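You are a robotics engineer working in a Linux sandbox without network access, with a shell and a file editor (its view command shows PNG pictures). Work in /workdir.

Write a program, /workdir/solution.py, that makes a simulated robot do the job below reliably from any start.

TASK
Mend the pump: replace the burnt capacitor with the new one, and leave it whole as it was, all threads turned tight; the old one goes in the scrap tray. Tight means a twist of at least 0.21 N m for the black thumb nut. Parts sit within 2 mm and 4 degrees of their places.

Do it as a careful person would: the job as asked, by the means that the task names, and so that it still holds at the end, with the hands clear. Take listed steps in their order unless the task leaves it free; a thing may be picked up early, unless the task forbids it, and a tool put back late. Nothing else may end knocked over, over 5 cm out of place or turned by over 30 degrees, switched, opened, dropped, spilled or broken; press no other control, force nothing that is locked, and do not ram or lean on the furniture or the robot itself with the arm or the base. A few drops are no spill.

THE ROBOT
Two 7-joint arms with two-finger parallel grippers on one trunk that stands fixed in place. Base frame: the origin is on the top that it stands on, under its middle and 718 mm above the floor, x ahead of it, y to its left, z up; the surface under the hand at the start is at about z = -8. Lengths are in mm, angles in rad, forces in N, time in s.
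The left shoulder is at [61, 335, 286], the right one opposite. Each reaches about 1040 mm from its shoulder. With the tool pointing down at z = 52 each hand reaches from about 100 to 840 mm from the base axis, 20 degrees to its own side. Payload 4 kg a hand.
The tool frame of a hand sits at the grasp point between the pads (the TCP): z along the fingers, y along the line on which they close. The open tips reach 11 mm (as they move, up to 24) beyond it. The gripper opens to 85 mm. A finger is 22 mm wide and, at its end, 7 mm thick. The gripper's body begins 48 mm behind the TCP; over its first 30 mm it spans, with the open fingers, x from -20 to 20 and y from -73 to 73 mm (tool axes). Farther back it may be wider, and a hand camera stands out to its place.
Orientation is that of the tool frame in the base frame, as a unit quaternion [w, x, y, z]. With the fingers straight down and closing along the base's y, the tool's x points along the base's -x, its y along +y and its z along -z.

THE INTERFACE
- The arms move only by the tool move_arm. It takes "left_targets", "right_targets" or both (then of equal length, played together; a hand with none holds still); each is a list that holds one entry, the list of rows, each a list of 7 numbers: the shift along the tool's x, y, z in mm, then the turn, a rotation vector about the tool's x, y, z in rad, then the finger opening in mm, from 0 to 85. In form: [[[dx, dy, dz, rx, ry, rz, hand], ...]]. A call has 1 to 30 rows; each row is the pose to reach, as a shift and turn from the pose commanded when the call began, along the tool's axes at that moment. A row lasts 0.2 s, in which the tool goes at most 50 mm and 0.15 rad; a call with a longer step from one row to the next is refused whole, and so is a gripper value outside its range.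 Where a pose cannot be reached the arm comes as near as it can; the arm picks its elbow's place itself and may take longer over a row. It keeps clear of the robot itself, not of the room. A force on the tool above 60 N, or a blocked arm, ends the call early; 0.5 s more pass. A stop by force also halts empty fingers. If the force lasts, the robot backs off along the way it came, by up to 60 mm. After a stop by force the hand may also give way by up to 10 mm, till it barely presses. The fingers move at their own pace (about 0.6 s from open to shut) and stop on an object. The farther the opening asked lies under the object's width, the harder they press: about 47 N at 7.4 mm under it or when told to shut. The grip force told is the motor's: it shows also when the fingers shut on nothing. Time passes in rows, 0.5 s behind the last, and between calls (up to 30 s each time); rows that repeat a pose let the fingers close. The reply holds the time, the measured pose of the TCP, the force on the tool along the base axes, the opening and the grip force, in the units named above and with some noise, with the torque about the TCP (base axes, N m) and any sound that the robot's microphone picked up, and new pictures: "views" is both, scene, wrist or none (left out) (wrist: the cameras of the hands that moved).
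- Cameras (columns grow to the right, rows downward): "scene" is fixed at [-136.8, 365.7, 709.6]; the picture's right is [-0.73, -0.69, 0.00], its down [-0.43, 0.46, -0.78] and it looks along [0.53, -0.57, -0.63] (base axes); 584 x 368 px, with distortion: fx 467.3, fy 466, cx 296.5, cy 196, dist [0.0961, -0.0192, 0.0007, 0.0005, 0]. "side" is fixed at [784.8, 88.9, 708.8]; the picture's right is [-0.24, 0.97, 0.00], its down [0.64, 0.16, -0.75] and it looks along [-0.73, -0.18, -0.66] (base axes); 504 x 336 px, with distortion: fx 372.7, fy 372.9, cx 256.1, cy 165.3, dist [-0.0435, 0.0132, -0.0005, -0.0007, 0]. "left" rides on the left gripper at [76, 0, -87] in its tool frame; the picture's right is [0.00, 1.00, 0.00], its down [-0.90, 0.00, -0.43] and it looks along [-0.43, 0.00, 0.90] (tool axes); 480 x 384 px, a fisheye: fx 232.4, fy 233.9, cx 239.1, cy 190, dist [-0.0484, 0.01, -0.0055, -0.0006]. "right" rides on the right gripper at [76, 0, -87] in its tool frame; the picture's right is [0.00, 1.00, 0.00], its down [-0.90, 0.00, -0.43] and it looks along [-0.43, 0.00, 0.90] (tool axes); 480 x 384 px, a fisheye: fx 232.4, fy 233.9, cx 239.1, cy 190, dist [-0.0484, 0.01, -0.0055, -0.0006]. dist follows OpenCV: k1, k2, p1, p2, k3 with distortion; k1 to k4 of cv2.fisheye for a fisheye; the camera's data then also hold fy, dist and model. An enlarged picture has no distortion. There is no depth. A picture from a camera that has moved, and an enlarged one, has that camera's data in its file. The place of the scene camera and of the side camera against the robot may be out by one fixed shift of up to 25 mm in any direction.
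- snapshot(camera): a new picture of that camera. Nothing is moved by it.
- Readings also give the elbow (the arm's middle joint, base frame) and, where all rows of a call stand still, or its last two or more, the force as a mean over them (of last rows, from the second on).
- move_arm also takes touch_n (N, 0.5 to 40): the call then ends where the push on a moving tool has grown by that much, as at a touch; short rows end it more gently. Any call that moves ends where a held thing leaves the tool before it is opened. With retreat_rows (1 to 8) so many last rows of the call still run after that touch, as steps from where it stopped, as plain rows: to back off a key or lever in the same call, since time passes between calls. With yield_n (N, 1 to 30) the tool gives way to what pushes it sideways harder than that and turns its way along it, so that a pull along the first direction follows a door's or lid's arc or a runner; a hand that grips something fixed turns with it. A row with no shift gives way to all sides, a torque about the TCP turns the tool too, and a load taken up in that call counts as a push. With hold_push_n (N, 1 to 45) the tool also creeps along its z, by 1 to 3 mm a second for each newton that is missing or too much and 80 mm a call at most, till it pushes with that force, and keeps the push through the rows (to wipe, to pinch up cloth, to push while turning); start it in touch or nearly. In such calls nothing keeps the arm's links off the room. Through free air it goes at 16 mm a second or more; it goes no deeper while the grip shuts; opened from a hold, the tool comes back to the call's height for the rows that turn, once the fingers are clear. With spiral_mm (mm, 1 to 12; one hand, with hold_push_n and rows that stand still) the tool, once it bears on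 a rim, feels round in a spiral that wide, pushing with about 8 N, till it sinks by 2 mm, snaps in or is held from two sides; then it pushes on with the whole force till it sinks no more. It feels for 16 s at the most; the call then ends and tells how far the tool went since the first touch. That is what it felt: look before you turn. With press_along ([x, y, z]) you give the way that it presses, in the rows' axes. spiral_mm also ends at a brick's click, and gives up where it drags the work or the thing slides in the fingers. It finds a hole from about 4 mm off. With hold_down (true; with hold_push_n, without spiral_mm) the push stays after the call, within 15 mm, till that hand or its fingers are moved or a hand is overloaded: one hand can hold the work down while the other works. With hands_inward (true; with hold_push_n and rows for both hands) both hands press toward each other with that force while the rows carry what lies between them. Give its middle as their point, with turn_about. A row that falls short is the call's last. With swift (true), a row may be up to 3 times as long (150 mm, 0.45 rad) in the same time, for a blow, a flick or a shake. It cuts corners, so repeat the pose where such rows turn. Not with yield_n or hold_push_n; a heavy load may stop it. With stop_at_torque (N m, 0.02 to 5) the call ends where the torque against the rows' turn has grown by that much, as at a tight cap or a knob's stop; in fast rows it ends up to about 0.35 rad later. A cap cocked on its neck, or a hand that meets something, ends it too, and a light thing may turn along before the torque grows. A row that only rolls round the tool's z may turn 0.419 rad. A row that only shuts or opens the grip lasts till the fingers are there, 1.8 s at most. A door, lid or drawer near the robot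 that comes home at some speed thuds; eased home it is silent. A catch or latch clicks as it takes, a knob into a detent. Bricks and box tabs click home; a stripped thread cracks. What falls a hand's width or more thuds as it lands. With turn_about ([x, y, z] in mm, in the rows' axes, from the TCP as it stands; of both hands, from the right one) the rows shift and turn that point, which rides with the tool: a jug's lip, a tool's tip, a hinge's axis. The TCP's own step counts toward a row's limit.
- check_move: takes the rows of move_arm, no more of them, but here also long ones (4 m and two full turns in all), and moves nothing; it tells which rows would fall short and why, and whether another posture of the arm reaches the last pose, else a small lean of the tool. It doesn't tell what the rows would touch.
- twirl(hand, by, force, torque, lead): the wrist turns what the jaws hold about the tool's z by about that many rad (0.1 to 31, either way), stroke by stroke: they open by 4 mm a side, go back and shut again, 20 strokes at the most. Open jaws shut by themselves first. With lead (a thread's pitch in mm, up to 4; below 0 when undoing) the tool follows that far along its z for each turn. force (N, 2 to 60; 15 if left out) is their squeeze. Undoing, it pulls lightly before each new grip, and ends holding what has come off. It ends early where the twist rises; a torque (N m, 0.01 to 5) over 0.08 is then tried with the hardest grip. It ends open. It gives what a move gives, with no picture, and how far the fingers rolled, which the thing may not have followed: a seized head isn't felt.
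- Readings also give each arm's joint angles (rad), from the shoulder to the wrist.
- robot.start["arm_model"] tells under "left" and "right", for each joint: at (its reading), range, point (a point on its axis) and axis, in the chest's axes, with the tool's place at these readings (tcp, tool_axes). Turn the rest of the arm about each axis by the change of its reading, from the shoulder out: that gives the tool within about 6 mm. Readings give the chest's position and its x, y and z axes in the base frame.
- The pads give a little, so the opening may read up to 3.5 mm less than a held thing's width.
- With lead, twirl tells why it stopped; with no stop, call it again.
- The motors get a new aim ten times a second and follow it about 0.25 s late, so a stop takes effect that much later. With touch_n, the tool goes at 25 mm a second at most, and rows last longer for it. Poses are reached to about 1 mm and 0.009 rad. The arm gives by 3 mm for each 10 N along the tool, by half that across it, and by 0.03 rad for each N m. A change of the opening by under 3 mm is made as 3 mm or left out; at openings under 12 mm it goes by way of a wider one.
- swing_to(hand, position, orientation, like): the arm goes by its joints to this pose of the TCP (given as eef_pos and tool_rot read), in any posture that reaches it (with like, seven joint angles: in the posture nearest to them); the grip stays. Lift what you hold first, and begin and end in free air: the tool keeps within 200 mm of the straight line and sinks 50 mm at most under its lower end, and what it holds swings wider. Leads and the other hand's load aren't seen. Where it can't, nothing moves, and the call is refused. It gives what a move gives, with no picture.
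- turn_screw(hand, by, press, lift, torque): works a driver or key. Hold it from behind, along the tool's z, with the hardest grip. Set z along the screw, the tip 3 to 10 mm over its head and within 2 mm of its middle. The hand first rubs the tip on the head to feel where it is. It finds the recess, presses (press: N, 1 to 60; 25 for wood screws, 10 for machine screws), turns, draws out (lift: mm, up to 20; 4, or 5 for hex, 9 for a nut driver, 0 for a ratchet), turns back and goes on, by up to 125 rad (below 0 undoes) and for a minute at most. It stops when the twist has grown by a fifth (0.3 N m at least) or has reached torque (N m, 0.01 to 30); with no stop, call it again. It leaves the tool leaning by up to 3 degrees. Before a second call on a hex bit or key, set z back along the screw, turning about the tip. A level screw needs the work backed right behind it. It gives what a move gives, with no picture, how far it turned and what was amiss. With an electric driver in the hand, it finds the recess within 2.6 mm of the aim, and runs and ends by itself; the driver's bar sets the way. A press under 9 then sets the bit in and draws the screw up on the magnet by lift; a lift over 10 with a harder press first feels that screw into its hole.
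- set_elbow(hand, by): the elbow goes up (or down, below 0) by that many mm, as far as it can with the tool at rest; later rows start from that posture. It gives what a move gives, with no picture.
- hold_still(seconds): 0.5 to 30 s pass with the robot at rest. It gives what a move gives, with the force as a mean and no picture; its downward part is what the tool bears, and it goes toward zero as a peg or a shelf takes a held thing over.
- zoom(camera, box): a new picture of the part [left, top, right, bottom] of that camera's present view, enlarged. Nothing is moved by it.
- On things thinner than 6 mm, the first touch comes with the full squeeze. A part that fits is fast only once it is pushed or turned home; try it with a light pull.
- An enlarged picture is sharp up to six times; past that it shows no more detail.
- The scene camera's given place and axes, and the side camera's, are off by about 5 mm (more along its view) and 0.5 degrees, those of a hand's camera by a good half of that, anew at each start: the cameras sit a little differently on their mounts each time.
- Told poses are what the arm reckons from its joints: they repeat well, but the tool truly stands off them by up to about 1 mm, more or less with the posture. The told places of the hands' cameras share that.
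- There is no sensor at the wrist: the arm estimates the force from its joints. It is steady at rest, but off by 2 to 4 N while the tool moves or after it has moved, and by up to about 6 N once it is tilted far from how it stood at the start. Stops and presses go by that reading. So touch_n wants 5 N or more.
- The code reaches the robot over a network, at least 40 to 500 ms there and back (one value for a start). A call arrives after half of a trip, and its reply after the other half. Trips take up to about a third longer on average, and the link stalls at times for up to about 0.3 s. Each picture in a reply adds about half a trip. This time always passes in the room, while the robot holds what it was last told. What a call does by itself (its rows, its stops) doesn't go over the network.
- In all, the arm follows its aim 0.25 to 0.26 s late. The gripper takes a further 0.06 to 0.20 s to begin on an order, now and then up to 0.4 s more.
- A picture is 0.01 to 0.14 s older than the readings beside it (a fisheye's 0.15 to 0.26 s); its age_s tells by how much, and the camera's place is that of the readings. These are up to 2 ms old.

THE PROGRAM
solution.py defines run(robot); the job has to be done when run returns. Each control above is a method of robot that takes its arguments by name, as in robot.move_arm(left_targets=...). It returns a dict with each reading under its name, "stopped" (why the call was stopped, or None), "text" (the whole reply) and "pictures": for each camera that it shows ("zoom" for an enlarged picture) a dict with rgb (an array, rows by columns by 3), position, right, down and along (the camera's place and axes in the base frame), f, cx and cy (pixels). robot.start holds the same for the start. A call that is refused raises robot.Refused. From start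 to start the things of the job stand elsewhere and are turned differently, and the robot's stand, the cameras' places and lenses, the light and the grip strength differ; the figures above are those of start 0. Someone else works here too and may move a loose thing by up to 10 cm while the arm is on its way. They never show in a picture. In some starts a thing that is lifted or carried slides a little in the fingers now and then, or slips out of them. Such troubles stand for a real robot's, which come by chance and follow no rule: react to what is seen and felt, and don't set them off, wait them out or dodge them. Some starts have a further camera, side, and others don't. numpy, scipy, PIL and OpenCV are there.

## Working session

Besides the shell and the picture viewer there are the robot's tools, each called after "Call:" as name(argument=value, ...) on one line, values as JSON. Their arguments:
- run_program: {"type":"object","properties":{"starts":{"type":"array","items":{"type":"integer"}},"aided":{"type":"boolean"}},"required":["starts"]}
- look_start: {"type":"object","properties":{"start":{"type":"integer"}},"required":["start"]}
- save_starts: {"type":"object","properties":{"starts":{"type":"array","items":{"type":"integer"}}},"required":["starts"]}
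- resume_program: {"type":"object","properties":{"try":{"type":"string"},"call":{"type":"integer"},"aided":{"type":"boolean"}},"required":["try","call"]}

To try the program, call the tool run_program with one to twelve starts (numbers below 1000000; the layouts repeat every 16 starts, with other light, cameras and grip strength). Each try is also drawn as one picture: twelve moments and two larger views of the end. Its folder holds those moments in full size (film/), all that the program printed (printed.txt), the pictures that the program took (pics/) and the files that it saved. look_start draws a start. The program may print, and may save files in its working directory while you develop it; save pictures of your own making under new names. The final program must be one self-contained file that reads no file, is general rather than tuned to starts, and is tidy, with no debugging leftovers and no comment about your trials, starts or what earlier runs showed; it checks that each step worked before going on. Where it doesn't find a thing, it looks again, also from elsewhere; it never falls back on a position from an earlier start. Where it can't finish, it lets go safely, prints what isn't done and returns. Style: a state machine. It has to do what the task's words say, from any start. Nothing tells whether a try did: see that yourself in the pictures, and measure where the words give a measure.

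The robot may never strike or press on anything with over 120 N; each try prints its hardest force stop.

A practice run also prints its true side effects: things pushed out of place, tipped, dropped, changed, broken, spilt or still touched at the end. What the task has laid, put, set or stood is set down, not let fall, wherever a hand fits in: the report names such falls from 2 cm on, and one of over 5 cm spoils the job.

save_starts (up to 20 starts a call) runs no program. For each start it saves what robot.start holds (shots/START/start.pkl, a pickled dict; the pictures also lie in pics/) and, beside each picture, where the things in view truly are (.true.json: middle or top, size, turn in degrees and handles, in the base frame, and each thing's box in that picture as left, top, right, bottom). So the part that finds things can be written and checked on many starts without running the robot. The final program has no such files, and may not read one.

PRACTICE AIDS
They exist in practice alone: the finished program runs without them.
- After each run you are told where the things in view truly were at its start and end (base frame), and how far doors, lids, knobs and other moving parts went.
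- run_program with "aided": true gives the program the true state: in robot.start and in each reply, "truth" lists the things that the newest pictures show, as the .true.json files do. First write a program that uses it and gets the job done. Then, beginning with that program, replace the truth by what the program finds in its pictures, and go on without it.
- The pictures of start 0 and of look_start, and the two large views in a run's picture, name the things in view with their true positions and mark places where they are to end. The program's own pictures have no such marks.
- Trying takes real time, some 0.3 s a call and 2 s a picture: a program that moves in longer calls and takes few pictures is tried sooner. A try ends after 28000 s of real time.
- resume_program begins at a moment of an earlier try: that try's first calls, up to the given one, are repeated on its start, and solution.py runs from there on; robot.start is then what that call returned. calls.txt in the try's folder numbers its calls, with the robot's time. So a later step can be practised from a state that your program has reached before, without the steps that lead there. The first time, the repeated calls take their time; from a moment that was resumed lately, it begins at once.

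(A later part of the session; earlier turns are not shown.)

```bash
cd /workdir && cat src/40_eye.py src/45_parts.py
```

```text
# ---------------------------------------------------------------- cameras

class View:
    """A picture of a hand camera. Its pose is the told one, put right by the eye's calibration."""

    def __init__(self, picture, eye):
        self.rgb, self.eye, self.tool = picture["rgb"], eye, eye.arm.pose
        self.told = frame(picture["position"], picture["along"], picture["right"])
        self.focal = np.array([picture["f"], picture.get("fy", picture["f"])])
        self.centre = np.array([picture["cx"], picture["cy"]])
        self.bend = picture["dist"] if picture.get("model") == "fisheye" else None

    @property
    def pose(self):
        return nudged(self.told, self.eye.correction)

    def project(self, points, camera=None):
        p = apply(inverse(self.pose if camera is None else camera), points)
        if self.bend is None:
            return self.centre + self.focal * p[..., :2] / np.maximum(p[..., 2:], 1e-3)
        off = np.hypot(p[..., :1], p[..., 1:2]) + 1e-9
        angle = np.minimum(np.arctan2(off, p[..., 2:]), 1.4)
        return self.centre + self.focal * p[..., :2] / off * angle * np.polyval([*self.bend[::-1], 1], angle ** 2)

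    def rays(self, pixels):
        p = (np.asarray(pixels, float) - self.centre) / self.focal
        if self.bend is not None:
            bent = angle = np.linalg.norm(p, axis=-1, keepdims=True) + 1e-9
            for _ in range(6):
                angle = bent / np.polyval([*self.bend[::-1], 1], angle ** 2)
            p = p / bent * np.tan(angle)
        return unit(np.concatenate([p, np.ones_like(p[..., :1])], -1)) @ self.pose[:3, :3].T

    def at_height(self, pixels, z):
        rays, origin = self.rays(pixels), self.pose[:3, 3]
        return origin + rays * (z - origin[2]) / rays[..., 2:]


class Eye:
    def __init__(self, arm, picture):
        self.arm, self.correction = arm, np.zeros(6)
        self.first = View(picture, self)
        self.mount = inverse(arm.pose) @ self.first.told

    def look(self):
        return View(self.arm.rig.call("snapshot", camera=self.arm.name)["pictures"][self.arm.name], self)

    def zoom(self, point, radius):
        """An enlarged picture of the ball of that radius round the point."""
        camera = nudged(self.arm.pose @ self.mount, self.correction)
        middle = self.first.project(point, camera)
        half = np.clip(self.first.focal[0] * radius / np.linalg.norm(point - camera[:3, 3]), 25, 130)
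        size = np.array(self.first.rgb.shape[1::-1])
        middle = np.clip(middle, half, size - half)
        box = [int(round(v)) for v in (*(middle - half), *(middle + half))]
        return View(self.arm.rig.call("zoom", camera=self.arm.name, box=box)["pictures"]["zoom"], self)



# ---------------------------------------------------------------- the parts, in mm at size 1

# The frames of the pump, the cover and the nut coincide when all is assembled: the origin lies where the stud
# leaves the cover, and x points at the pump's brass end. A capacitor's origin lies between its blades, x goes
# from one blade to the other and z points at its top.
PUMP_HEIGHT, STUD_HEIGHT = 183.0, 9.0
COVER_LENGTH, COVER_WIDTH, COVER_HEIGHT, COVER_MIDDLE = 94.7, 56.0, 63.0, -23.6
NUT_HEIGHT, NUT_WIDTH, NUT_BORE = 16.6, 28.5, 6.3
CAN_LENGTH, CAN_RADIUS = 49.0, 14.8
OTHER_END = shift(z=CAN_LENGTH) @ spin(math.pi * X)
BLADE_LENGTH, BLADE_WIDTH, BLADE_GAP = 10.2, 5.8, 11.7
SOCKET, BOARD = np.array([-42.1, 0.0, -57.8]), np.array([-24.0, 0.0, -57.8])
BOARD_LENGTH, BOARD_WIDTH = 87.5, 49.2
LEAFLET_WIDTH, LEAFLET_LEAN = 402.0, math.radians(30)
SIGN = np.array([(-43.3, 11.77, 0), (-30.7, -11.23, 0), (-55.9, -11.23, 0)])

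# Boxes (middle, three half sizes) and cylinders (one end, the other end, radius) that contain each thing.
CAN_SHAPE = [((0, 0, 0), (0, 0, CAN_LENGTH), CAN_RADIUS), ((0, 0, -BLADE_LENGTH), (0, 0, 0), 6)]
SHAPES = {
    "pump": [((-122, 0, -115), (78, 0, -115), 49), ((78, 0, -115), (101, 0, -115), 17),
             ((62, 0, -115), (62, 0, -55), 17), ((-2, 0, -179), (75, 54, 4)), ((-10, 0, -165), (50, 30, 18)),
             ((COVER_MIDDLE, 0, -67), (48, 28, 10))],
    "stud": [((0, 0, -57), (0, 0, STUD_HEIGHT), 3)],
    "cover": [((COVER_MIDDLE, 0, -COVER_HEIGHT / 2), (COVER_LENGTH / 2, COVER_WIDTH / 2, COVER_HEIGHT / 2))],
    "nut": [((0, 0, 0), (0, 0, NUT_HEIGHT), 15)],
    "old": CAN_SHAPE,
    "new": CAN_SHAPE,
    "tray": [((0, 0, 13), (50, 50, 13))],
    "block": [((0, 0, 4), (35, 35, 4)), ((0, 0, 0), (0, 0, 21), 16)],
    "leaflet": [((0, 80, 150), (222, 80, 158))],
}


def solids_of(name, T, size):
    return [rod(*apply(T, np.multiply(part[:2], size)), part[2] * size) if len(part) == 3
            else Solid(T @ pose(np.multiply(part[0], size)), *np.multiply(part[1], size)) for part in SHAPES[name]]


def balls_of(name, T, size):
    """Balls (x, y, z, radius) that fill the thing."""
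    grid = (np.mgrid[-72:25:12, -18:19:12, -55:50:8].reshape(3, -1).T if name == "cover"
            else np.outer(np.arange(-9, 48, 4), Z)) * size
    depth = -np.min([solid.distance(grid) for solid in solids_of(name, np.eye(4), size)], axis=0)
    keep = (depth > 4) & (depth < 16)
    return np.c_[apply(T, grid[keep]), depth[keep]]


def can_points(size):
    """The capacitor's body, with its rounded top."""
    return size * np.vstack([ring(CAN_RADIUS - 0.8), ring(CAN_RADIUS, 0.8), ring(CAN_RADIUS, CAN_LENGTH - 3),
                             ring(CAN_RADIUS - 0.9, CAN_LENGTH - 0.9), ring(CAN_RADIUS - 3, CAN_LENGTH)])


def blade_points(size):
    return [size * np.vstack([oblong(x * X + z * Z, 0.9, BLADE_WIDTH) for z in (0, -BLADE_LENGTH)])
            for x in (-BLADE_GAP / 2, BLADE_GAP / 2)]


def slot_points(size):
    """The brass rims of the two slots in the board."""
    return [size * oblong(SOCKET + x * X, 4.5, 9.6) for x in (-BLADE_GAP / 2, BLADE_GAP / 2)]
```

```bash
cd /workdir && cat src/50_see.py src/55_find.py
```

```text
# ---------------------------------------------------------------- reading pictures

def sample(image, pixels):
    """The picture's values at the pixels, NaN outside it."""
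    pixels = np.asarray(pixels, float)
    return ndimage.map_coordinates(image, [pixels[..., 1], pixels[..., 0]], order=1, cval=np.nan)


def shades(view, blur=1.0):
    return np.moveaxis(cv2.GaussianBlur(view.rgb.astype(np.float32), (0, 0), blur), -1, 0)


def lightness(view, blur=1.0):
    return np.log(shades(view, blur).mean(0) + 8)


def darkness(view):
    return -lightness(view)


def whiteness(view):
    return np.log(shades(view, 0.8).min(0) + 40)


def yellowness(view):
    r, g, b = shades(view)
    return (np.minimum(r, g) - b) / (np.maximum(r, g) + 20)


def redness(view):
    r, g, b = shades(view, 0.8)
    return 2.5 * (r - g) / (r + g + b + 30)


def brownness(view):
    r, g, b = shades(view, 0.8)
    return 4 * np.minimum(r - b, 2 * (g - b)) / (r + g + b + 30)


def outlines(mask, least):
    """The outer outlines of the mask's patches that cover at least so many pixels."""
    found = cv2.findContours(mask.astype(np.uint8), cv2.RETR_LIST, cv2.CHAIN_APPROX_SIMPLE)[0]
    return [outline for outline in found if -cv2.contourArea(outline, oriented=True) >= least]


def steps(image, starts, normals, reach):
    """Along each normal, the offset and size of the steepest fall of the picture within reach (pixels)."""
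    offsets = np.arange(-reach - 1.0, reach + 1.1, 0.5)
    profile = sample(image, starts[:, None] + offsets[:, None] * normals[:, None])
    fall = np.nan_to_num(profile[:, :-2] - profile[:, 2:])
    best = fall[:, 1:-1].argmax(1) + 1
    before, peak, after = (fall[np.arange(len(fall)), best + k] for k in (-1, 0, 1))
    fine = np.clip(0.5 * (after - before) / np.maximum(2 * peak - before - after, 1e-6), -1, 1)
    return offsets[best + 1] + 0.5 * fine, peak


def warning_signs(view):
    """The corners (pixels) of each yellow warning triangle."""
    yellow, (red, _, blue) = yellowness(view), shades(view)
    signs = []
    for outline in outlines(yellow > 0.33, 300):
        area, corners = cv2.minEnclosingTriangle(outline.astype(np.float32))
        corners = corners.reshape(3, 2).astype(float)
        if cv2.contourArea(outline) < 0.8 * area:
            continue
        if np.linalg.det(corners[1:] - corners[0]) < 0:
            corners = corners[::-1]
        for reach in (5, 2):
            sides = []
            for a, b in zip(corners, np.roll(corners, -1, 0)):
                along = a + np.linspace(0.12, 0.88, 30)[:, None] * (b - a)
                normal = np.tile(unit(b - a)[::-1] * [1, -1], (30, 1))
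                edge = along + steps(-blue / np.maximum(red, 1), along, normal, reach)[0][:, None] * normal
                dx, dy, x, y = cv2.fitLine(edge.astype(np.float32), cv2.DIST_HUBER, 0.4, 0.01, 0.001).ravel()
                sides.append([dy, -dx, y * dx - x * dy])
            corners = np.cross(np.roll(sides, 1, 0), sides)
            corners = corners[:, :2] / corners[:, 2:]
        signs.append(corners)
    return signs


def silhouette(view, T, points, count=90):
    """Points of a convex body that lie evenly along its outline in the picture, and the outward normals there."""
    pixels = view.project(apply(T, points))
    hull = cv2.convexHull(pixels.astype(np.float32), returnPoints=False).ravel()
    ahead = np.roll(hull, -1)
    edges = pixels[ahead] - pixels[hull]
    lengths = np.linalg.norm(edges, axis=1) + 1e-9
    ends = np.cumsum(lengths)
    marks = (np.arange(count) + 0.5) / count * ends[-1]
    k = np.searchsorted(ends, marks)
    rest = ((ends[k] - marks) / lengths[k])[:, None]
    return points[hull[k]] * rest + points[ahead[k]] * (1 - rest), unit(edges[k])[:, ::-1] * [1, -1]


def edge_scores(slopes, pixels, normals, signed=True):
    """How plainly (up to 1) the picture has edges with these normals at these pixels, as a mean over the last axis."""
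    dx, dy = (np.nan_to_num(sample(slope, pixels)) for slope in slopes)
    across, along = -dx * normals[:, 0] - dy * normals[:, 1], dy * normals[:, 0] - dx * normals[:, 1]
    plain = (np.maximum(across, 0) if signed else np.abs(across)) - 0.5 * np.abs(along)
    return (np.maximum(plain, 0) / (np.abs(plain) + 0.03)).mean(-1)


def fit_outlines(view, image, bright, T, spread, slack=5.0, dark=()):
    """Moves the pose T until the outlines of its bright and dark convex parts (point clouds) lie on edges.

    spread says how far T may be off along and about its own axes, slack (mm) how far off it may look.
    Gives the pose and the share of the outlines that was found."""
    spread, step, camera = np.array(spread, float), np.zeros(6), view.pose
    slack *= view.focal[0] / np.linalg.norm(T[:3, 3] - camera[:3, 3])
    for reach in (None, 6, 4, 2, 2):
        now = nudged(T, step * spread)
        points, normals = map(np.vstack, zip(*(silhouette(view, now, part) for part in [*bright, *dark])))
        normals[90 * len(bright):] *= -1
        pixels = view.project(apply(now, points), camera)
        if reach:
            offsets, falls = steps(image, pixels, normals, reach)
            weights = np.clip(falls / 0.05, 0, 1)
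        else:
            slopes = np.gradient(cv2.GaussianBlur(image, (0, 0), 1.5))[::-1]
            shifts = np.mgrid[-slack:slack:2, -slack:slack:2].reshape(2, -1).T
            scores = edge_scores(slopes, pixels + shifts[:, None], normals)
            offsets, weights = normals @ shifts[scores.argmax()], np.ones(len(points))

        def misses(x):
            return ((view.project(apply(nudged(T, x * spread), points), camera) - pixels) * normals).sum(1) - offsets

        for _ in range(4):
            miss = misses(step)
            J = np.column_stack([(misses(step + d) - miss) / 1e-4 for d in np.eye(6) * 1e-4])
            w = 0.1 * weights / (1 + (miss / (0.3 * (reach or 1e3))) ** 2)
            step = step - np.linalg.solve(J.T @ (J * w[:, None]) + np.eye(6), J.T @ (w * miss) + step)
    return nudged(T, step * spread), float(np.mean((np.abs(misses(step)) < 1.5) * weights))


def sign_near(view, T, size):
    """The corners, in the order of SIGN, of the warning sign that looks most like that of a cover at T, or None."""
    expected = view.project(apply(T, SIGN * size))
    signs = [np.roll(corners, k, 0) for corners in warning_signs(view) for k in range(3)]
    return min(signs, key=lambda corners: np.linalg.norm(corners - expected), default=None)


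def fit_sign(view, corners, T, size, spread):
    """The cover's pose near T that puts its warning sign on these corners, and the miss in pixels."""
    def misses(x):
        return np.r_[(view.project(apply(nudged(T, x * spread), SIGN * size)) - corners).ravel(), 0.4 * x]

    step = least_squares(misses, np.zeros(6)).x
    return nudged(T, step * spread), np.linalg.norm(misses(step))


def level_cover(view, height, size, doubt):
    """The pose of a cover in view that stands upright with its top near this height, or None."""
    slopes = np.gradient(lightness(view, 2.5))[::-1]
    top = size * oblong(COVER_MIDDLE * X, COVER_LENGTH, COVER_WIDTH)
    best, cover = 0.2, None
    for corners in (np.roll(corners, k, 0) for corners in warning_signs(view) for k in range(3)):
        places = view.at_height(corners, height)
        T = upright(places.mean(0), bearing(places[1] - places[2])) @ pose(-SIGN.mean(0) * size)
        T, miss = fit_sign(view, corners, T, size, np.array([30, 30, doubt, 0.004, 0.004, 0.5]))
        points, normals = silhouette(view, T, top)
        score = edge_scores(slopes, view.project(apply(T, points)), normals, signed=False)
        if miss < 3 and score > best:
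            best, cover = score, T
    return cover


def calibrate(eye, sights, cover, size):
    """Finds the camera's true mount, the cover's pose and its size from (view, sign corners) pairs."""
    scales = np.array([3, 3, 3, 0.005, 0.005, 0.005])

    def misses(x):
        eye.correction = x[5:] * scales
        sign = apply(upright(x[:3], x[3]), SIGN * x[4])
        return np.concatenate([(view.project(sign) - corners).ravel() for view, corners in sights]
                              + [x[5:], [(x[4] - size) / 0.05]])

    x = least_squares(misses, np.r_[cover[:3, 3], bearing(cover[:3, 0]), size, np.zeros(6)], loss="soft_l1").x
    return upright(x[:3], x[3]), x[4], np.median(np.abs(misses(x)))


def fit_can(view, T, size, spread, slack=5.0):
    """The white capacitor's pose near T, and the share of its outline that was found."""
    return fit_outlines(view, whiteness(view), [can_points(size)], T, spread, slack)


def fit_blades(view, T, size, slack=1.6):
    """The capacitor's pose, rolled and shifted so that its blades lie on edges, and how plain those are (0 to 1).

    The blades mirror their surroundings, so an edge counts whichever side of it is the brighter."""
    slopes = np.gradient(lightness(view, 1.2))[::-1]
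    camera = view.pose
    pixel = np.linalg.norm(T[:3, 3] - camera[:3, 3]) / view.focal[0]

    def search(rolls, shifts):
        scores = []
        for roll in rolls:
            rolled = T @ spin(roll * Z)
            points, normals = map(np.vstack, zip(*(silhouette(view, rolled, blade, 40) for blade in blade_points(size))))
            pixels = view.project(apply(rolled, points), camera) + shifts[:, None] / pixel
            scores.append(edge_scores(slopes, pixels, normals, signed=False))
        i, k = np.unravel_index(np.argmax(scores), (len(rolls), len(shifts)))
        return rolls[i], shifts[k], scores[i][k]

    grid = np.mgrid[-1:1:13j, -1:1:13j].reshape(2, -1).T
    roll, offset, _ = search(np.radians(np.arange(-90, 90, 4)), slack * grid)
    roll, offset, score = search(roll + np.radians(np.arange(-6, 6.1, 0.75)), offset + 0.4 * grid)
    return pose(camera[:3, :2] @ offset) @ T @ spin(roll * Z), score


# ---------------------------------------------------------------- searching wide pictures

def patches(view, image, height, length, width):
    """The oblongs (x, y, yaw) of about that size that stand out of the picture, once for each level that shows them."""
    found = []
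    for level in np.arange(*np.percentile(image, [20, 99.99]), 0.04):
        for outline in outlines(image > level, 12):
            points = np.float32(view.at_height(outline[:, 0], height)[:, :2])
            middle, sides, angle = cv2.minAreaRect(points)
            if (np.abs(np.log(np.sort(sides) / (width, length) + 1e-9)).max() < 0.22
                    and cv2.contourArea(points) > 0.68 * np.prod(sides)):
                found.append((*middle, math.radians(angle + 90 * (sides[1] > sides[0]))))
    return np.reshape(found, (-1, 3))


def candidates(views, feature, height, length, width):
    """Poses of oblongs at that height and how plain each is, the best first; those that views agree on count most."""
    votes = [patches(view, feature(view), height, length, width) for view in views]
    weights = np.concatenate([[(np.linalg.norm(own[:, :2] - vote[:2], axis=1) < 0.4 * width).sum() ** -0.5 for vote in own]
                              for own in votes])
    votes, found = np.vstack(votes), []
    while weights.any() and len(found) < 8:
        near = (np.linalg.norm(votes[:, None, :2] - votes[:, :2], axis=-1) < 0.5 * width) * weights
        group = near[near.sum(1).argmax()]
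        yaw = np.angle(np.exp(4j * votes[:, 2]) @ group) / 4
        yaw += math.pi / 2 * (np.cos(2 * (votes[:, 2] - yaw)) @ group < 0)
        found.append((upright([*group @ votes[:, :2] / group.sum(), height], yaw), group.sum()))
        weights = weights * (group == 0)
    return found


def landmarks(views):
    """Places in space that two of the views show alike."""
    sift, seen, places = cv2.SIFT_create(contrastThreshold=0.03), [], [np.zeros((0, 3))]
    for view in views:
        keys, looks = sift.detectAndCompute(cv2.cvtColor(view.rgb, cv2.COLOR_RGB2GRAY), None)
        if len(keys) > 1:
            seen.append((view.pose[:3, 3], view.rays([key.pt for key in keys]), looks))
    for (a, a_rays, a_looks), (b, b_rays, b_looks) in itertools.combinations(seen, 2):
        pairs = [(m.queryIdx, m.trainIdx) for m, n in cv2.BFMatcher().knnMatch(a_looks, b_looks, k=2)
                 if m.distance < 0.85 * n.distance]
        i, k = np.reshape(pairs, (-1, 2)).astype(int).T
        u, v = a_rays[i], b_rays[k]
        normal = np.cross(u, v)
        square = (normal ** 2).sum(1) + 1e-9
        s, t = ((np.cross(b - a, w) * normal).sum(1) / square for w in (v, u))
        p, q = a + s[:, None] * u, b + t[:, None] * v
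        places.append((p + q)[(square > 0.02) & (np.minimum(s, t) > 120) & (np.linalg.norm(p - q, axis=1) < 9)] / 2)
    return np.vstack(places)


def find_leaflet(points, table):
    """The pose of the middle of the leaflet's foot (z runs up its face) if enough of the points lie on it, or None."""
    most, leaflet = 20, None
    for yaw in np.radians(np.arange(0, 360, 2)) if len(points) else ():
        T = upright(table * Z, yaw)
        along, depth, height = apply(inverse(T), points).T
        foot = depth - height * math.tan(LEAFLET_LEAN)
        near = (np.abs(foot[:, None] - foot) < 9) & (np.abs(along[:, None] - along) < 0.7 * LEAFLET_WIDTH)
        group = near[near.sum(1).argmax()]
        if group.sum() > most:
            middle = np.percentile(along[group], [2, 98]).mean()
            most, leaflet = group.sum(), T @ shift(middle, foot[group].mean()) @ spin(-LEAFLET_LEAN * X)
    return leaflet
```

```bash
cd /workdir && cat src/70_bench.py src/75_grasps.py
```

```text
# ---------------------------------------------------------------- finding, taking and putting things

ROLLS = np.arange(12) * math.pi / 6
CANS = ("old", "new")

# What each thing shows from above: the quality by which it stands out, and an oblong (middle, length, width).
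LOOKS = {
    "cover": (whiteness, COVER_MIDDLE * X, 98, 60),
    "pump": (whiteness, BOARD, BOARD_LENGTH, BOARD_WIDTH),
    "nut": (darkness, NUT_HEIGHT * Z, NUT_BORE, NUT_BORE),
    "new": (whiteness, 23 * Z, 52, 30),
    "old": (brownness, 23 * Z, 52, 30),
    "tray": (redness, 21 * Z, 102, 92),
    "block": (brownness, 9 * Z, 66, 66),
}


def lying(middle, yaw):
    """The pose of a capacitor that lies with its middle there."""
    return frame(middle, heading(yaw), Z) @ shift(z=-LOOKS["new"][1][2])


class Bench:
    """Knows where the things are, and how the hands look at them, take them and put them down."""

    def __init__(self, robot):
        self.rig = Rig(robot)
        self.main, self.helper = self.rig.arms
        self.size = 1.0
        self.places, self.fitted = {}, {"nut", "cover", "old"}
        self.misses = []
        self.footprints = [point[:2] for foot in (0 * X, *(arm.chain.shoulder for arm in self.rig.arms))
                           for point in foot + ring(50, n=8)]

    # -- where things are

    @property
    def socket(self):
        return self.places["pump"] @ pose(SOCKET * self.size)

    def middle(self, name):
        return apply(self.places[name], LOOKS[name][1] * self.size)

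    def note(self, name, T):
        self.places[name] = T
        self.rig.solids[name] = solids_of(name, T, 1.0 if name in ("tray", "block", "leaflet") else self.size)

    def note_pump(self, T):
        for name in ("pump", "stud", *self.fitted):
            self.note(name, self.socket if name in CANS else T)

    def note_sighting(self, name, T):
        """Notes a thing by the pose of the oblong that it shows; of its two ways round, the one that it had."""
        yaw = bearing(T[:3, 0])
        if name in CANS:
            return self.note(name, lying(T[:3, 3], yaw))
        if name in self.places:
            yaw += math.pi * (T[:3, 0] @ self.places[name][:3, 0] < 0)
        T = upright(T[:3, 3], yaw) @ pose(-LOOKS[name][1] * self.size)
        self.note_pump(T) if name == "pump" or name in self.fitted else self.note(name, T)

    def note_fall(self, name, T):
        """Notes a thing that left the hand at T as lying on the table below."""
        foot = np.array([*T[:2, 3], self.rig.table])
        if name in self.fitted:
            self.note_pump(self.places["pump"])
        elif name in CANS:
            self.note(name, lying(foot + CAN_RADIUS * self.size * Z, 0))
        else:
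            self.note(name, upright(foot + COVER_HEIGHT * self.size * (name == "cover") * Z, bearing(T[:3, 0])))

    def inland(self, points):
        """How far the points lie within the ring of things that are known to stand on the table."""
        hull = cv2.convexHull(np.float32(self.footprints))
        return np.array([cv2.pointPolygonTest(hull, (float(p[0]), float(p[1])), True) for p in points])

    # -- looking

    def rest(self, arm):
        """Takes the arm out of the other's way."""
        rests = [downward([380, 560 * arm.side, 420], yaw) for yaw in ROLLS]
        if np.linalg.norm(arm.pose[:3, 3] - rests[0][:3, 3]) > 30:
            arm.travel(arm.ranked(rests, 85))

    def stances(self, point, heights, side=None, ahead=0.0):
        """Tool poses from which the camera sees the point (best from that side), and what each costs."""
        poses, costs = [], []
        for yaw in ROLLS if side is None else bearing(side) + np.array([0, 0.4, -0.4, 0.8, -0.8, 1.3, -1.3]):
            for lean in (0 * X, 0.35 * X, -0.35 * X, 0.35 * Y, -0.35 * Y, 0.7 * X, -0.7 * X, 0.7 * Y, -0.7 * Y):
                for height in heights:
                    poses.append(downward(point, yaw) @ spin(lean) @ shift(x=-ahead, z=-height))
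                    costs.append(20 * np.linalg.norm(lean) + 0.08 * (height - heights[0]))
        poses = np.array(poses)
        sights = (poses @ self.main.eye.mount)[:, :3, 3] - point
        if side is not None:
            costs = costs + 60 * np.abs(unit(sights) @ side - 0.55)
        marks = point + sights[:, None] * np.linspace(0.25, 1, 10)[:, None]
        free = np.min([self.rig.distance(marks, (*CANS, "nut", "stud"))] + [s.distance(marks) for s in MAST], (0, 2))
        return poses, costs + 2 * np.clip(15 - free, 0, 30)

    def face(self, arm, point, heights=(70, 130, 200), side=None, ahead=0.0):
        """Brings the hand to where its camera sees the point."""
        poses, costs = self.stances(point, heights, side, ahead)
        self.rest(arm.other)
        arm.travel(arm.ranked(poses, 85, costs, back=0), None if arm.holds else 85)

    def peer(self, arm, point, T, ahead, height):
        """The same for a loaded hand that is to stay turned as in T: the point comes to lie ahead of the load."""
        poses = [pose(point, T[:3, :3]) @ shift(x=-ahead, z=-height - more) for more in (0, 40, 80)]
        if arm.rate(poses, arm.width, back=0).max() > -np.inf:
            arm.travel(arm.ranked(poses, arm.width, np.array([0, 8, 16]), back=0))
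        else:
            self.face(arm, point, (height, height + 60), ahead=ahead)

    def looker(self, point):
        """The hand that is best placed to look at the point."""
        poses, costs = self.stances(point, (70, 130, 200))
        return max(self.rig.arms, key=lambda arm: (arm.rate(poses, 85) - costs).max() - 20 * bool(arm.holds))

    def sightings(self, name, views, height=None):
        """Poses of the oblongs in the views that may be the thing, the likeliest first."""
        quality, _, length, width = LOOKS[name]
        height = self.middle(name)[2] if height is None else height
        found = candidates(views, quality, height, length * self.size, width * self.size)
        return [T for T, weight in found if weight > 1.5 and np.hypot(*T[:2, 3]) < 900
                and sum(name == what and np.linalg.norm(T[:3, 3] - lead) < 20 for what, lead in self.misses) < 2]

    def spot(self, name, view, within):
        """Notes the thing where the view shows it, which has to be that near to its last place."""
        for T in self.sightings(name, [view]):
            if np.linalg.norm(T[:3, 3] - self.middle(name)) < within:
                return self.note_sighting(name, T)
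        raise Missing(name)

    def search(self, name):
        """Looks for the thing from several places round where it was."""
        name = "cover" if name == "pump" and "cover" in self.fitted else name
        last, views = self.middle(name), []
        arm = self.looker(last)
        for offset in (0 * X, *ring(70, n=4), *ring(170, n=6)):
            try:
                self.face(arm, last + offset, (240, 320), ahead=40)
            except Trouble:
                continue
            views.append(arm.eye.zoom(last + offset, 150))
            found = [T for T in self.sightings(name, views) if np.linalg.norm(T[:3, 3] - last) < 300]
            if found and len(views) > 1:
                return self.note_sighting(name, found[0])
        raise Missing(name)

    def see_cover(self, arm, radius=45.0, doubt=1.0):
        """The pose of the standing cover, from where the hand is."""
        T = self.places["cover"]
        cover = level_cover(arm.eye.zoom(apply(T, SIGN.mean(0) * self.size), radius), T[2, 3], self.size, doubt)
        if cover is None:
            raise Missing("cover")
        return cover

    def see_board(self, arm):
        """Notes the open pump by its board, from where the hand is."""
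        view = arm.eye.zoom(self.middle("pump"), 60)
        slots = [] if self.fitted else slot_points(self.size)
        T, found = fit_outlines(view, whiteness(view), [self.size * oblong(BOARD, BOARD_LENGTH, BOARD_WIDTH)],
                                self.places["pump"], [6, 6, 0.01, 1e-4, 1e-4, 0.06], 8, slots)
        if found < 0.5:
            raise Missing("pump")
        self.note_pump(T)

    def see_can(self, arm, can, spread, slack=5.0):
        """The new capacitor's pose by its body and by its blades, each with how plainly it was seen."""
        view = arm.eye.zoom(apply(can, 18 * Z), 45)
        seen, found = fit_can(view, can, self.size, spread, slack)
        return (seen, found, *fit_blades(view, seen, self.size))

    # -- taking and putting

    def hold(self, arm, name, grasp):
        arm.holds, arm.grasp, arm.held_width = name, grasp, arm.width
        arm.load = balls_of(name, grasp, self.size)
        self.rig.solids.pop(name, None)

    def reach(self, arm, T, opening, back=50.0):
        """The open hand goes to the pose; it feels its way over the last stretch."""
        arm.travel(T @ shift(z=-back), opening, within=0.7)
        if arm.feel(T, 5, 10) and arm.feel(T, 5, 10):
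            raise Trouble(f"the {arm.name} hand met something on its way in")

    def take(self, arm, name, width, squeeze=85.0):
        """Shuts the hand on the thing, which has to be about that wide."""
        arm.grip(width - squeeze)
        if not (arm.squeezes and abs(arm.width - width) < 4.5):
            raise Trouble(f"the {arm.name} hand has no proper hold of the {name}")
        self.hold(arm, name, inverse(arm.pose) @ self.places[name])

    def let_go(self, arm, spread=12.0):
        """Opens the hand and notes where its load stays."""
        self.note(arm.holds, arm.pose @ arm.grasp)
        arm.holds, arm.load = None, ()
        arm.grip(arm.width + spread)

    def free_spots(self, arm, near, count=80):
        """The free places on the table that suit the arm best, and what each costs."""
        spots = np.array([(*(near[:2] + offset), self.rig.table)
                          for offset in np.mgrid[-390:391:30, -390:391:30].reshape(2, -1).T])
        spots = spots[self.inland(spots) > -10]
        robot = [solid.distance(spots + 50 * Z) for solid in MAST]
        robot += [np.linalg.norm((spots - each.chain.shoulder)[:, :2], axis=1) - 70 for each in self.rig.arms]
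        room = np.min([self.rig.distance(spots + 15 * Z), *robot], axis=0)
        costs = (0.04 * np.linalg.norm(spots - near, axis=1) + 0.3 * np.clip(90 - room, 0, None)
                 + 0.3 * np.clip(50 - self.inland(spots), 0, None))
        costs -= arm.rate([downward(spot + 40 * Z, 0) for spot in spots], 0, self.rig.solids, 0).clip(-25)
        best = np.argsort(costs)[:count]
        return spots[best], costs[best]

    def lower(self, arm, poses):
        """Sets the load down where the first of the tool poses with a free way puts it, and lets go once it stands."""
        T = shift(z=-45) @ arm.travel(shift(z=45) @ poses)
        if arm.feel(shift(z=6) @ T, 5, 9) and arm.feel(shift(z=6) @ T, 5, 9):
            raise Trouble(f"something is in the way of the {arm.holds}")
        if not arm.feel(shift(z=-9) @ T):
            raise Trouble(f"the {arm.holds} finds nothing to stand on")
        self.let_go(arm)
        arm.rise(50)

    def park(self, arm):
        """Sets the load down on a free spot near the pump."""
        spots, costs = self.free_spots(arm, self.places["pump"][:3, 3])
        if arm.holds in CANS:
            rest = lying(CAN_RADIUS * self.size * Z, 0) @ inverse(frame((0, 0, 0), Z, -arm.grasp[2, :3]))
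        else:
            rest = pose(np.multiply((-COVER_MIDDLE, 0, COVER_HEIGHT), self.size * (arm.holds == "cover")))
        poses = [upright(spot, yaw) @ rest @ inverse(arm.grasp) for spot in spots for yaw in ROLLS]
        self.lower(arm, arm.ranked(poses, 85, np.repeat(costs, len(ROLLS)), ("table",), other=True)[::3])

    def back_off(self, arm):
        """Draws the hand out from among the things, a loaded one upward."""
        if not arm.holds and arm.squeezes:
            arm.grip(arm.width + 12)
        for _ in range(4):
            if arm.clearance(arm.joints, arm.width)[0] < 15:
                arm.play(line(arm.aim, shift(z=25) @ arm.aim if arm.holds else arm.aim @ shift(z=-25), 5))


# ---------------------------------------------------------------- how the hands hold things

NUT_GRIP, COVER_GRIP, CAN_GRIP = 13.5, 28.0, 18.0     # how far the finger tips reach down each thing
LEANS = (0, 0.2, -0.2, 0.35, -0.35)                  # about the line on which the fingers close


def from_above(T, size, top, grip, width, rolls, leans=(0,)):
    """Tool poses that take a thing by its top, which is a point in its own frame; and what each costs."""
    ways = np.array(list(itertools.product(rolls, leans)))
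    T = T @ pose(top * size - grip * size * Z)
    poses = [T @ downward(2 * abs(lean) * Z, roll) @ spin(lean * Y) @ shift(z=-finger_reach(width * size)) for roll, lean in ways]
    return np.array(poses), 40 * np.abs(ways[:, 1]) + 3 * (ways[:, 0] != rolls[0])


def nut_grasps(T, size):
    return from_above(T, size, NUT_HEIGHT * Z, NUT_GRIP, NUT_WIDTH, ROLLS)[0]


def cover_grasps(T, size):
    return from_above(T, size, COVER_MIDDLE * X, COVER_GRIP, COVER_WIDTH, (math.pi, 0), LEANS)


def top_grasps(T, size):
    return from_above(T, size, CAN_LENGTH * Z, CAN_GRIP, 2 * CAN_RADIUS, (math.pi, 0), LEANS)


def lying_grasps(can, size, way):
    """Tool poses that take a lying capacitor, what each costs, and how wide it is between the fingers.

    The ways: "foot" is across it near the blades with the camera on their side, so that the other hand can take
    it by its top; "across" is anywhere across it; "ends" is from the blades' tips to its top."""
    axis, radius = can[:3, 2], CAN_RADIUS * size
    width, least_depth = ((CAN_LENGTH + BLADE_LENGTH) * size, 7) if way == "ends" else (2 * radius, 3)
    if way == "foot":
        ways = [(12, -axis, lean) for lean in (0, 0.2, 0.45, 0.7)]
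    else:
        places, side = ((12, 24, 36), axis) if way == "across" else ([(CAN_LENGTH - BLADE_LENGTH) / 2], np.cross(axis, Z))
        ways = itertools.product(places, (side, -side), (0, 0.25, -0.25, 0.45, -0.45, 0.65, -0.65, 0.85, -0.85))
    tips = oblong(finger_reach(width) * Z, 22, width + 26)
    poses, costs = [], []
    for place, camera_side, lean in ways:
        for tilt in (0,) if way == "ends" else (0, -0.2, 0.2, -0.35, 0.35):
            for depth in range(11, least_depth - 1, -2):
                T = (frame(apply(can, place * size * Z), -Z, camera_side) @ spin(tilt * X) @ spin(-lean * Y)
                     @ shift(z=depth - finger_reach(width)))
                if apply(T, tips)[:, 2].min() > can[2, 3] - radius + 2:
                    poses.append(T)
                    costs.append(10 * abs(lean - 0.1) + 20 * abs(tilt) + 0.8 * (11 - depth))
    return np.array(poses), np.array(costs), width


def presses(pump, size):
    """Tool poses at which shut finger tips hover 5 mm over the board, and what each costs.

    The nearer to the socket they press, the better they keep the pump from tipping."""
    tips, poses, costs = oblong(finger_reach(0) * Z, 22, 14), [], []
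    for spot in ((-6, 17), (-6, -17), (6, 16), (6, -16), (14, 0), (15, 12), (15, -12)):
        for azimuth in np.arange(-5, 6) * math.pi / 8:
            for lean in (0.6, 0.8, 1.0, 1.2):
                for roll in ROLLS[::3]:
                    T = frame((0, 0, 0), -math.cos(lean) * Z - math.sin(lean) * heading(azimuth), Z) @ spin(roll * Z)
                    corners = apply(T, tips)
                    lowest = corners[np.argsort(corners[:, 2])[:2]].mean(0)
                    poses.append(pump @ pose(size * np.array([*spot, BOARD[2]]) + 5 * Z - lowest) @ T)
                    costs.append(0.25 * spot[0] + 0.2 * abs(spot[1]))
    return np.array(poses), np.array(costs)


def scrap_places(tray, size):
    """Poses of a capacitor whose foot is on the tray's floor, so that it lies down in the tray; and their costs."""
    points, poses, costs = np.vstack([can_points(size), *blade_points(size)]), [], []
    for lean, toward, roll in itertools.product((0.75, 0.5, 0.25), ROLLS, (0, math.pi)):
        T = spin(toward * Z) @ shift(x=-23) @ spin(lean * Y) @ shift(z=BLADE_LENGTH) @ spin(roll * Z)
        poses.append(tray @ shift(z=3 - apply(T, points)[:, 2].min()) @ T)
        costs.append(10 * math.sin(toward) ** 2 - 20 * lean)
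    return np.array(poses), np.array(costs)
```

```bash
cd /workdir && sed -n 1,290p src/80_job.py
```

```text
# ---------------------------------------------------------------- the job

TIGHT = 0.32        # N m asked of the last turn, well over the 0.21 N m that count as tight
HOLD_DOWN = 35.0    # N on the board while the old capacitor is pulled


class Job(Bench):
    """Each state does one step, checks it and names the next state."""

    def __init__(self, robot):
        super().__init__(robot)
        self.views = [arm.eye.first for arm in self.rig.arms]
        self.done, self.failures, self.trouble = set(), collections.Counter(), None
        self.showing, self.cover_grasp = None, None

    def work(self, state="survey"):
        while state:
            try:
                state = getattr(self, state)()
            except Trouble as trouble:
                print(f"{state}: {trouble}")
                self.trouble = trouble
                self.failures[state] += 1
                state = "recover" if self.failures[state] < 6 and sum(self.failures.values()) < 20 else "give_up"

    def next_step(self):
        """The state that follows from what is on the pump and in the hands."""
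        arm, closing = self.holder, "new" in self.fitted
        for state in ("survey", "measure"):
            if state not in self.done:
                return state
        if arm.holds == "nut":
            return "start_nut" if closing else "park_nut"
        if arm.holds == "cover":
            return "fit_cover" if closing else "park_cover"
        if arm.holds == "old":
            return "scrap_old"
        if arm.holds == "new":
            return "check_blades" if arm.grasp[2, 2] < -0.88 else "relay_new"
        if closing:
            return "tighten" if "nut" in self.fitted else "take_nut" if "cover" in self.fitted else "take_cover"
        for name, state in (("nut", "unscrew"), ("cover", "lift_cover"), ("old", "pull_old")):
            if name in self.fitted:
                return state
        return "pick_new" if "scrap_old" in self.done else "pick_old"

    @property
    def holder(self):
        return self.helper if self.helper.holds else self.main

    # -- when a step has failed

    def recover(self):
        """Brings the hands into free air, and looks for what is missing."""
        lost = self.trouble.name if isinstance(self.trouble, Missing) else None
        if lost:
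            self.misses.append((lost, self.middle(lost)))
        for arm in (self.helper, self.main):
            if arm.holds and (not arm.squeezes or arm.width < arm.held_width - 3):
                lost, arm.holds, arm.load = arm.holds, None, ()
                self.note_fall(lost, arm.pose @ arm.grasp)
            elif arm.holds in self.fitted or (arm.holds and arm.holds == arm.other.holds):
                self.let_go(arm)
            self.back_off(arm)
        if lost:
            self.search(lost)
        return self.next_step()

    def give_up(self):
        for arm in self.rig.arms:
            with contextlib.suppress(Trouble):
                self.back_off(arm)
                if arm.holds in self.fitted:
                    self.let_go(arm)
                elif arm.holds:
                    self.park(arm)
                self.rest(arm)
        steps = {"the old capacitor is not in the scrap tray": "scrap_old" in self.done,
                 "the new capacitor is not fitted": "new" in self.fitted,
                 "the cover is not on": "cover" in self.fitted,
                 "the nut is not tight": "tighten" in self.done or self.fitted == {"nut", "cover", "old"}}
        print("Not done:", "; ".join(step for step, done in steps.items() if not done) or "the hands are not at rest")

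    # -- finding everything

    def survey(self):
        self.rig.table, again = -5.0, self.failures["survey"]
        offset = 70 * heading(2.0 * again) * bool(again)
        self.rest(self.main)
        for arm in (self.helper, self.main):
            for x, y, yaw, lean in ((260, 130, math.pi, 0), (330, 40, 0, 0), (230, 140, 0, -0.35), (380, 560, 0, 0)):
                T = downward(offset * (y < 500) + (x, y * arm.side, 420), yaw)
                try:
                    arm.travel([T @ spin(lean * Y), T @ spin(0.6 * Z), T @ spin(-0.6 * Z)], 85)
                except Trouble:
                    continue
                self.views.append(arm.eye.look())
        self.find_pump()
        points = landmarks(self.views)
        points = points[(np.abs(points[:, 2] - 140) < 125) & (self.rig.distance(points) > 30)]
        leaflet = find_leaflet(points, self.rig.table)
        if leaflet is not None:
            self.note("leaflet", leaflet)
            self.footprints += list(apply(leaflet, oblong(0 * X, 0.9 * LEAFLET_WIDTH, 0))[:, :2])
        for name in ("tray", "block", "new"):
            height = self.rig.table + (CAN_RADIUS if name == "new" else LOOKS[name][1][2])
            for T in self.sightings(name, self.views, height):
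                if self.rig.distance(T[:3, 3], (name,)) > 0:
                    self.note_sighting(name, T)
                    self.footprints += list(apply(T, ring(LOOKS[name][3] / 2, n=8))[:, :2])
                    break
        for name in ("tray", "new") + ("leaflet", "block") * (not again):
            if name not in self.places:
                raise Trouble(f"the {name} is nowhere to be seen")
        self.done.add("survey")
        return "measure"

    def find_pump(self):
        """Looks closer at what may be the cover until the warning sign turns up."""
        for T in self.sightings("cover", self.views, self.rig.table + PUMP_HEIGHT):
            arm = self.looker(T[:3, 3])
            try:
                self.face(arm, T[:3, 3], (230, 280))
            except Trouble:
                continue
            cover = level_cover(arm.eye.zoom(T[:3, 3], 80), T[2, 3], self.size, 8.0)
            if cover is not None:
                self.footprints += list(apply(cover, oblong(-10 * X, 220, 108))[:, :2])
                return self.note_pump(cover)
        raise Trouble("the pump is nowhere to be seen")

    def measure(self):
        """Each hand looks at the warning sign from all round, to learn its camera's place and the pump's."""
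        def ease(arm):
            """How well the arm can do the work at the pump and the tray, and the other arm fetch the new capacitor."""
            places, costs = scrap_places(self.places["tray"], self.size)
            tasks = [(arm, *cover_grasps(self.places["pump"], self.size)), (arm, *top_grasps(self.socket, self.size)),
                     (arm, nut_grasps(self.places["pump"], self.size), 0),
                     (arm, places @ top_grasps(np.eye(4), self.size)[0][0], costs / 3)]
            tasks += [(arm.other, *lying_grasps(self.places["new"] @ end, self.size, "foot")[:2]) for end in (np.eye(4), OTHER_END)]
            ignore = ("nut", "cover", "stud", "tray", "table", *CANS)
            return sum((hand.rate(poses, 45, ignore) - costs).max().clip(-60) for hand, poses, costs in tasks)

        self.helper, self.main = sorted(self.rig.arms, key=ease)
        for arm in (self.helper, self.main):
            self.rest(arm.other)
            if not self.circle(arm) and arm is self.main:
                raise Missing("cover")
        self.done.add("measure")
        return "unscrew"

    def circle(self, arm):
        """Tells whether the hand saw the sign well enough."""
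        def sign():
            return apply(self.places["pump"], SIGN.mean(0) * self.size)

        axes = downward(sign() + 60 * Z, 0)
        axes = (axes @ spin(-arm.chain.solve(axes)[0][0, 6] * arm.chain.sense * Z))[:3, :3]
        order, sights, miss = arm.chain.sense * (-1 if arm.joints[6] > 0 else 1), [], np.inf
        for roll, height, lean in ((-2.4, 170, 0 * X), (-1.6, 100, 0.4 * Y), (-0.8, 60, 0 * X), (-0.5, 75, -0.4 * X),
                                   (0.3, 75, 0.4 * X), (0.8, 60, 0 * X), (1.6, 75, -0.3 * Y), (2.4, 60, 0 * X)):
            away = np.cross(unit(sign() - arm.chain.shoulder), Z)
            ways = list(itertools.product((0, 50, 100), (0, 0.35, 0.7, 1.0, -0.35)))
            poses = [pose(sign(), turn(slant * away) @ axes) @ spin(roll * order * Z) @ spin(lean) @ shift(z=-height - more)
                     for more, slant in ways]
            try:
                arm.travel(arm.ranked(poses, 85, np.abs(ways) @ (0.2, 40), back=0), 85)
            except Trouble:
                continue
            view = arm.eye.zoom(sign(), 45)
            corners = sign_near(view, self.places["pump"], self.size)
            if corners is not None:
                sights.append((view, corners))
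            if corners is not None and len(sights) > 1:
                cover, size, miss = calibrate(arm.eye, sights, self.places["pump"], self.size)
                if miss < 1.5:
                    self.size, self.rig.table = size, cover[2, 3] - PUMP_HEIGHT * size
                    self.note_pump(cover)
        if len(sights) < 5 or miss > 1.5:
            arm.eye.correction = np.zeros(6)
        return len(sights) >= 5 and miss <= 1.5

    # -- opening the pump

    def for_turning(self, poses, way, room=1.5):
        """Of the tool poses at the nut, those first that leave the wrist room to turn that way."""
        chain = self.main.chain
        costs = 6 * np.abs(chain.solve(poses)[0][:, 6] + room * way * chain.sense)
        return self.main.ranked(poses, 45, costs, ("nut", "cover", "stud", *CANS))

    def reach_nut(self, way):
        """Brings the open hand round the nut on the stud."""
        arm = self.main
        self.rest(arm.other)
        arm.travel(self.for_turning(nut_grasps(self.places["pump"], self.size), way) @ shift(z=-50), 45)
        self.note_pump(self.see_cover(arm))
        self.reach(arm, self.for_turning(nut_grasps(self.places["pump"], self.size), way)[0], 45)

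    def unscrew(self):
        arm = self.main
        self.reach_nut(-1)
        for _ in range(8):
            if "come off" in arm.act("twirl", by=-25.0, force=25.0, lead=-1.0, torque=0.7)["text"]:
                break
        else:
            raise Trouble("the nut does not come off")
        self.fitted.remove("nut")
        self.hold(arm, "nut", inverse(nut_grasps(np.eye(4), self.size)[0]))
        arm.opening = 0.0
        arm.advance(-25)
        return "park_nut"

    def park_nut(self):
        self.park(self.main)
        return "lift_cover"

    def grip_cover(self):
        arm, ignore = self.main, ("cover", "stud", *CANS)

        def grasps():
            poses, costs = cover_grasps(self.places["cover"], self.size)
            if "cover" not in self.fitted:
                costs = costs + 50 * (np.abs(poses - self.places["cover"] @ inverse(self.cover_grasp)).max((1, 2)) > 0.1)
            return arm.ranked(poses, 75, costs, ignore)

        self.rest(arm.other)
        arm.travel(grasps() @ shift(z=-70), 75)
        cover = self.see_cover(arm)
        self.note_pump(cover) if "cover" in self.fitted else self.note("cover", cover)
        self.reach(arm, grasps()[0], 75)
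        self.take(arm, "cover", COVER_WIDTH * self.size, 5.0)

    def lift_cover(self):
        arm = self.main
        self.grip_cover()
        self.cover_grasp = arm.grasp
        arm.rise(12, 3)
        arm.rise((COVER_HEIGHT + STUD_HEIGHT) * self.size + 4, 12)
        self.fitted.remove("cover")
        return "park_cover"

    def park_cover(self):
        self.park(self.main)
        return "pull_old"

    # -- the old capacitor

    def hold_down(self):
        """The helper presses on the board, for the pump is light enough to come up with the capacitor."""
        arm = self.helper
        poses, costs = presses(self.places["pump"], self.size)
        poses = arm.ranked(poses, 0, costs, back=45, other=True)
        arm.grip(0)
        T = arm.travel(shift(z=6) @ poses @ shift(z=-45), within=1.0) @ shift(z=45)
        if arm.feel(T, 5, 12) or not arm.feel(shift(z=-20) @ T, 1.5, 9):
            raise Trouble("the helping hand does not find the board")
        arm.play([arm.aim] * 8, hold_push_n=HOLD_DOWN, hold_down=True, press_along=(-arm.aim[2, :3]).tolist())
        return T

    def socket_grasps(self):
        poses, costs = top_grasps(self.socket, self.size)
        return self.main.ranked(poses, 44, costs, ("old", "stud"))

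    def pull_old(self):
        arm = self.main
        self.rest(arm.other)
        arm.travel(self.socket_grasps() @ shift(z=-55), 44)
        self.see_board(arm)
        self.reach(arm, self.socket_grasps()[0], 44)
        self.take(arm, "old", 2 * CAN_RADIUS * self.size)
        press = self.hold_down()
        seated, unloaded = arm.aim, arm.reading("wrist_force")[2]
        arm.rise(26, 2)
        if arm.reading("wrist_force")[2] < unloaded - 10:
            arm.go(seated, step=2)
            raise Trouble("the old capacitor does not come out")
        self.fitted.remove("old")
        self.helper.go(press, step=5)
        self.helper.advance(-45)
        arm.rise(60, 15)
        self.rest(self.helper)
        return "scrap_old"

    def scrap_old(self):
        arm = self.holder
        self.face(arm, self.middle("tray"), (130, 200), ahead=70)
        self.spot("tray", arm.eye.look(), 130)
        places, costs = scrap_places(self.places["tray"], self.size)
```

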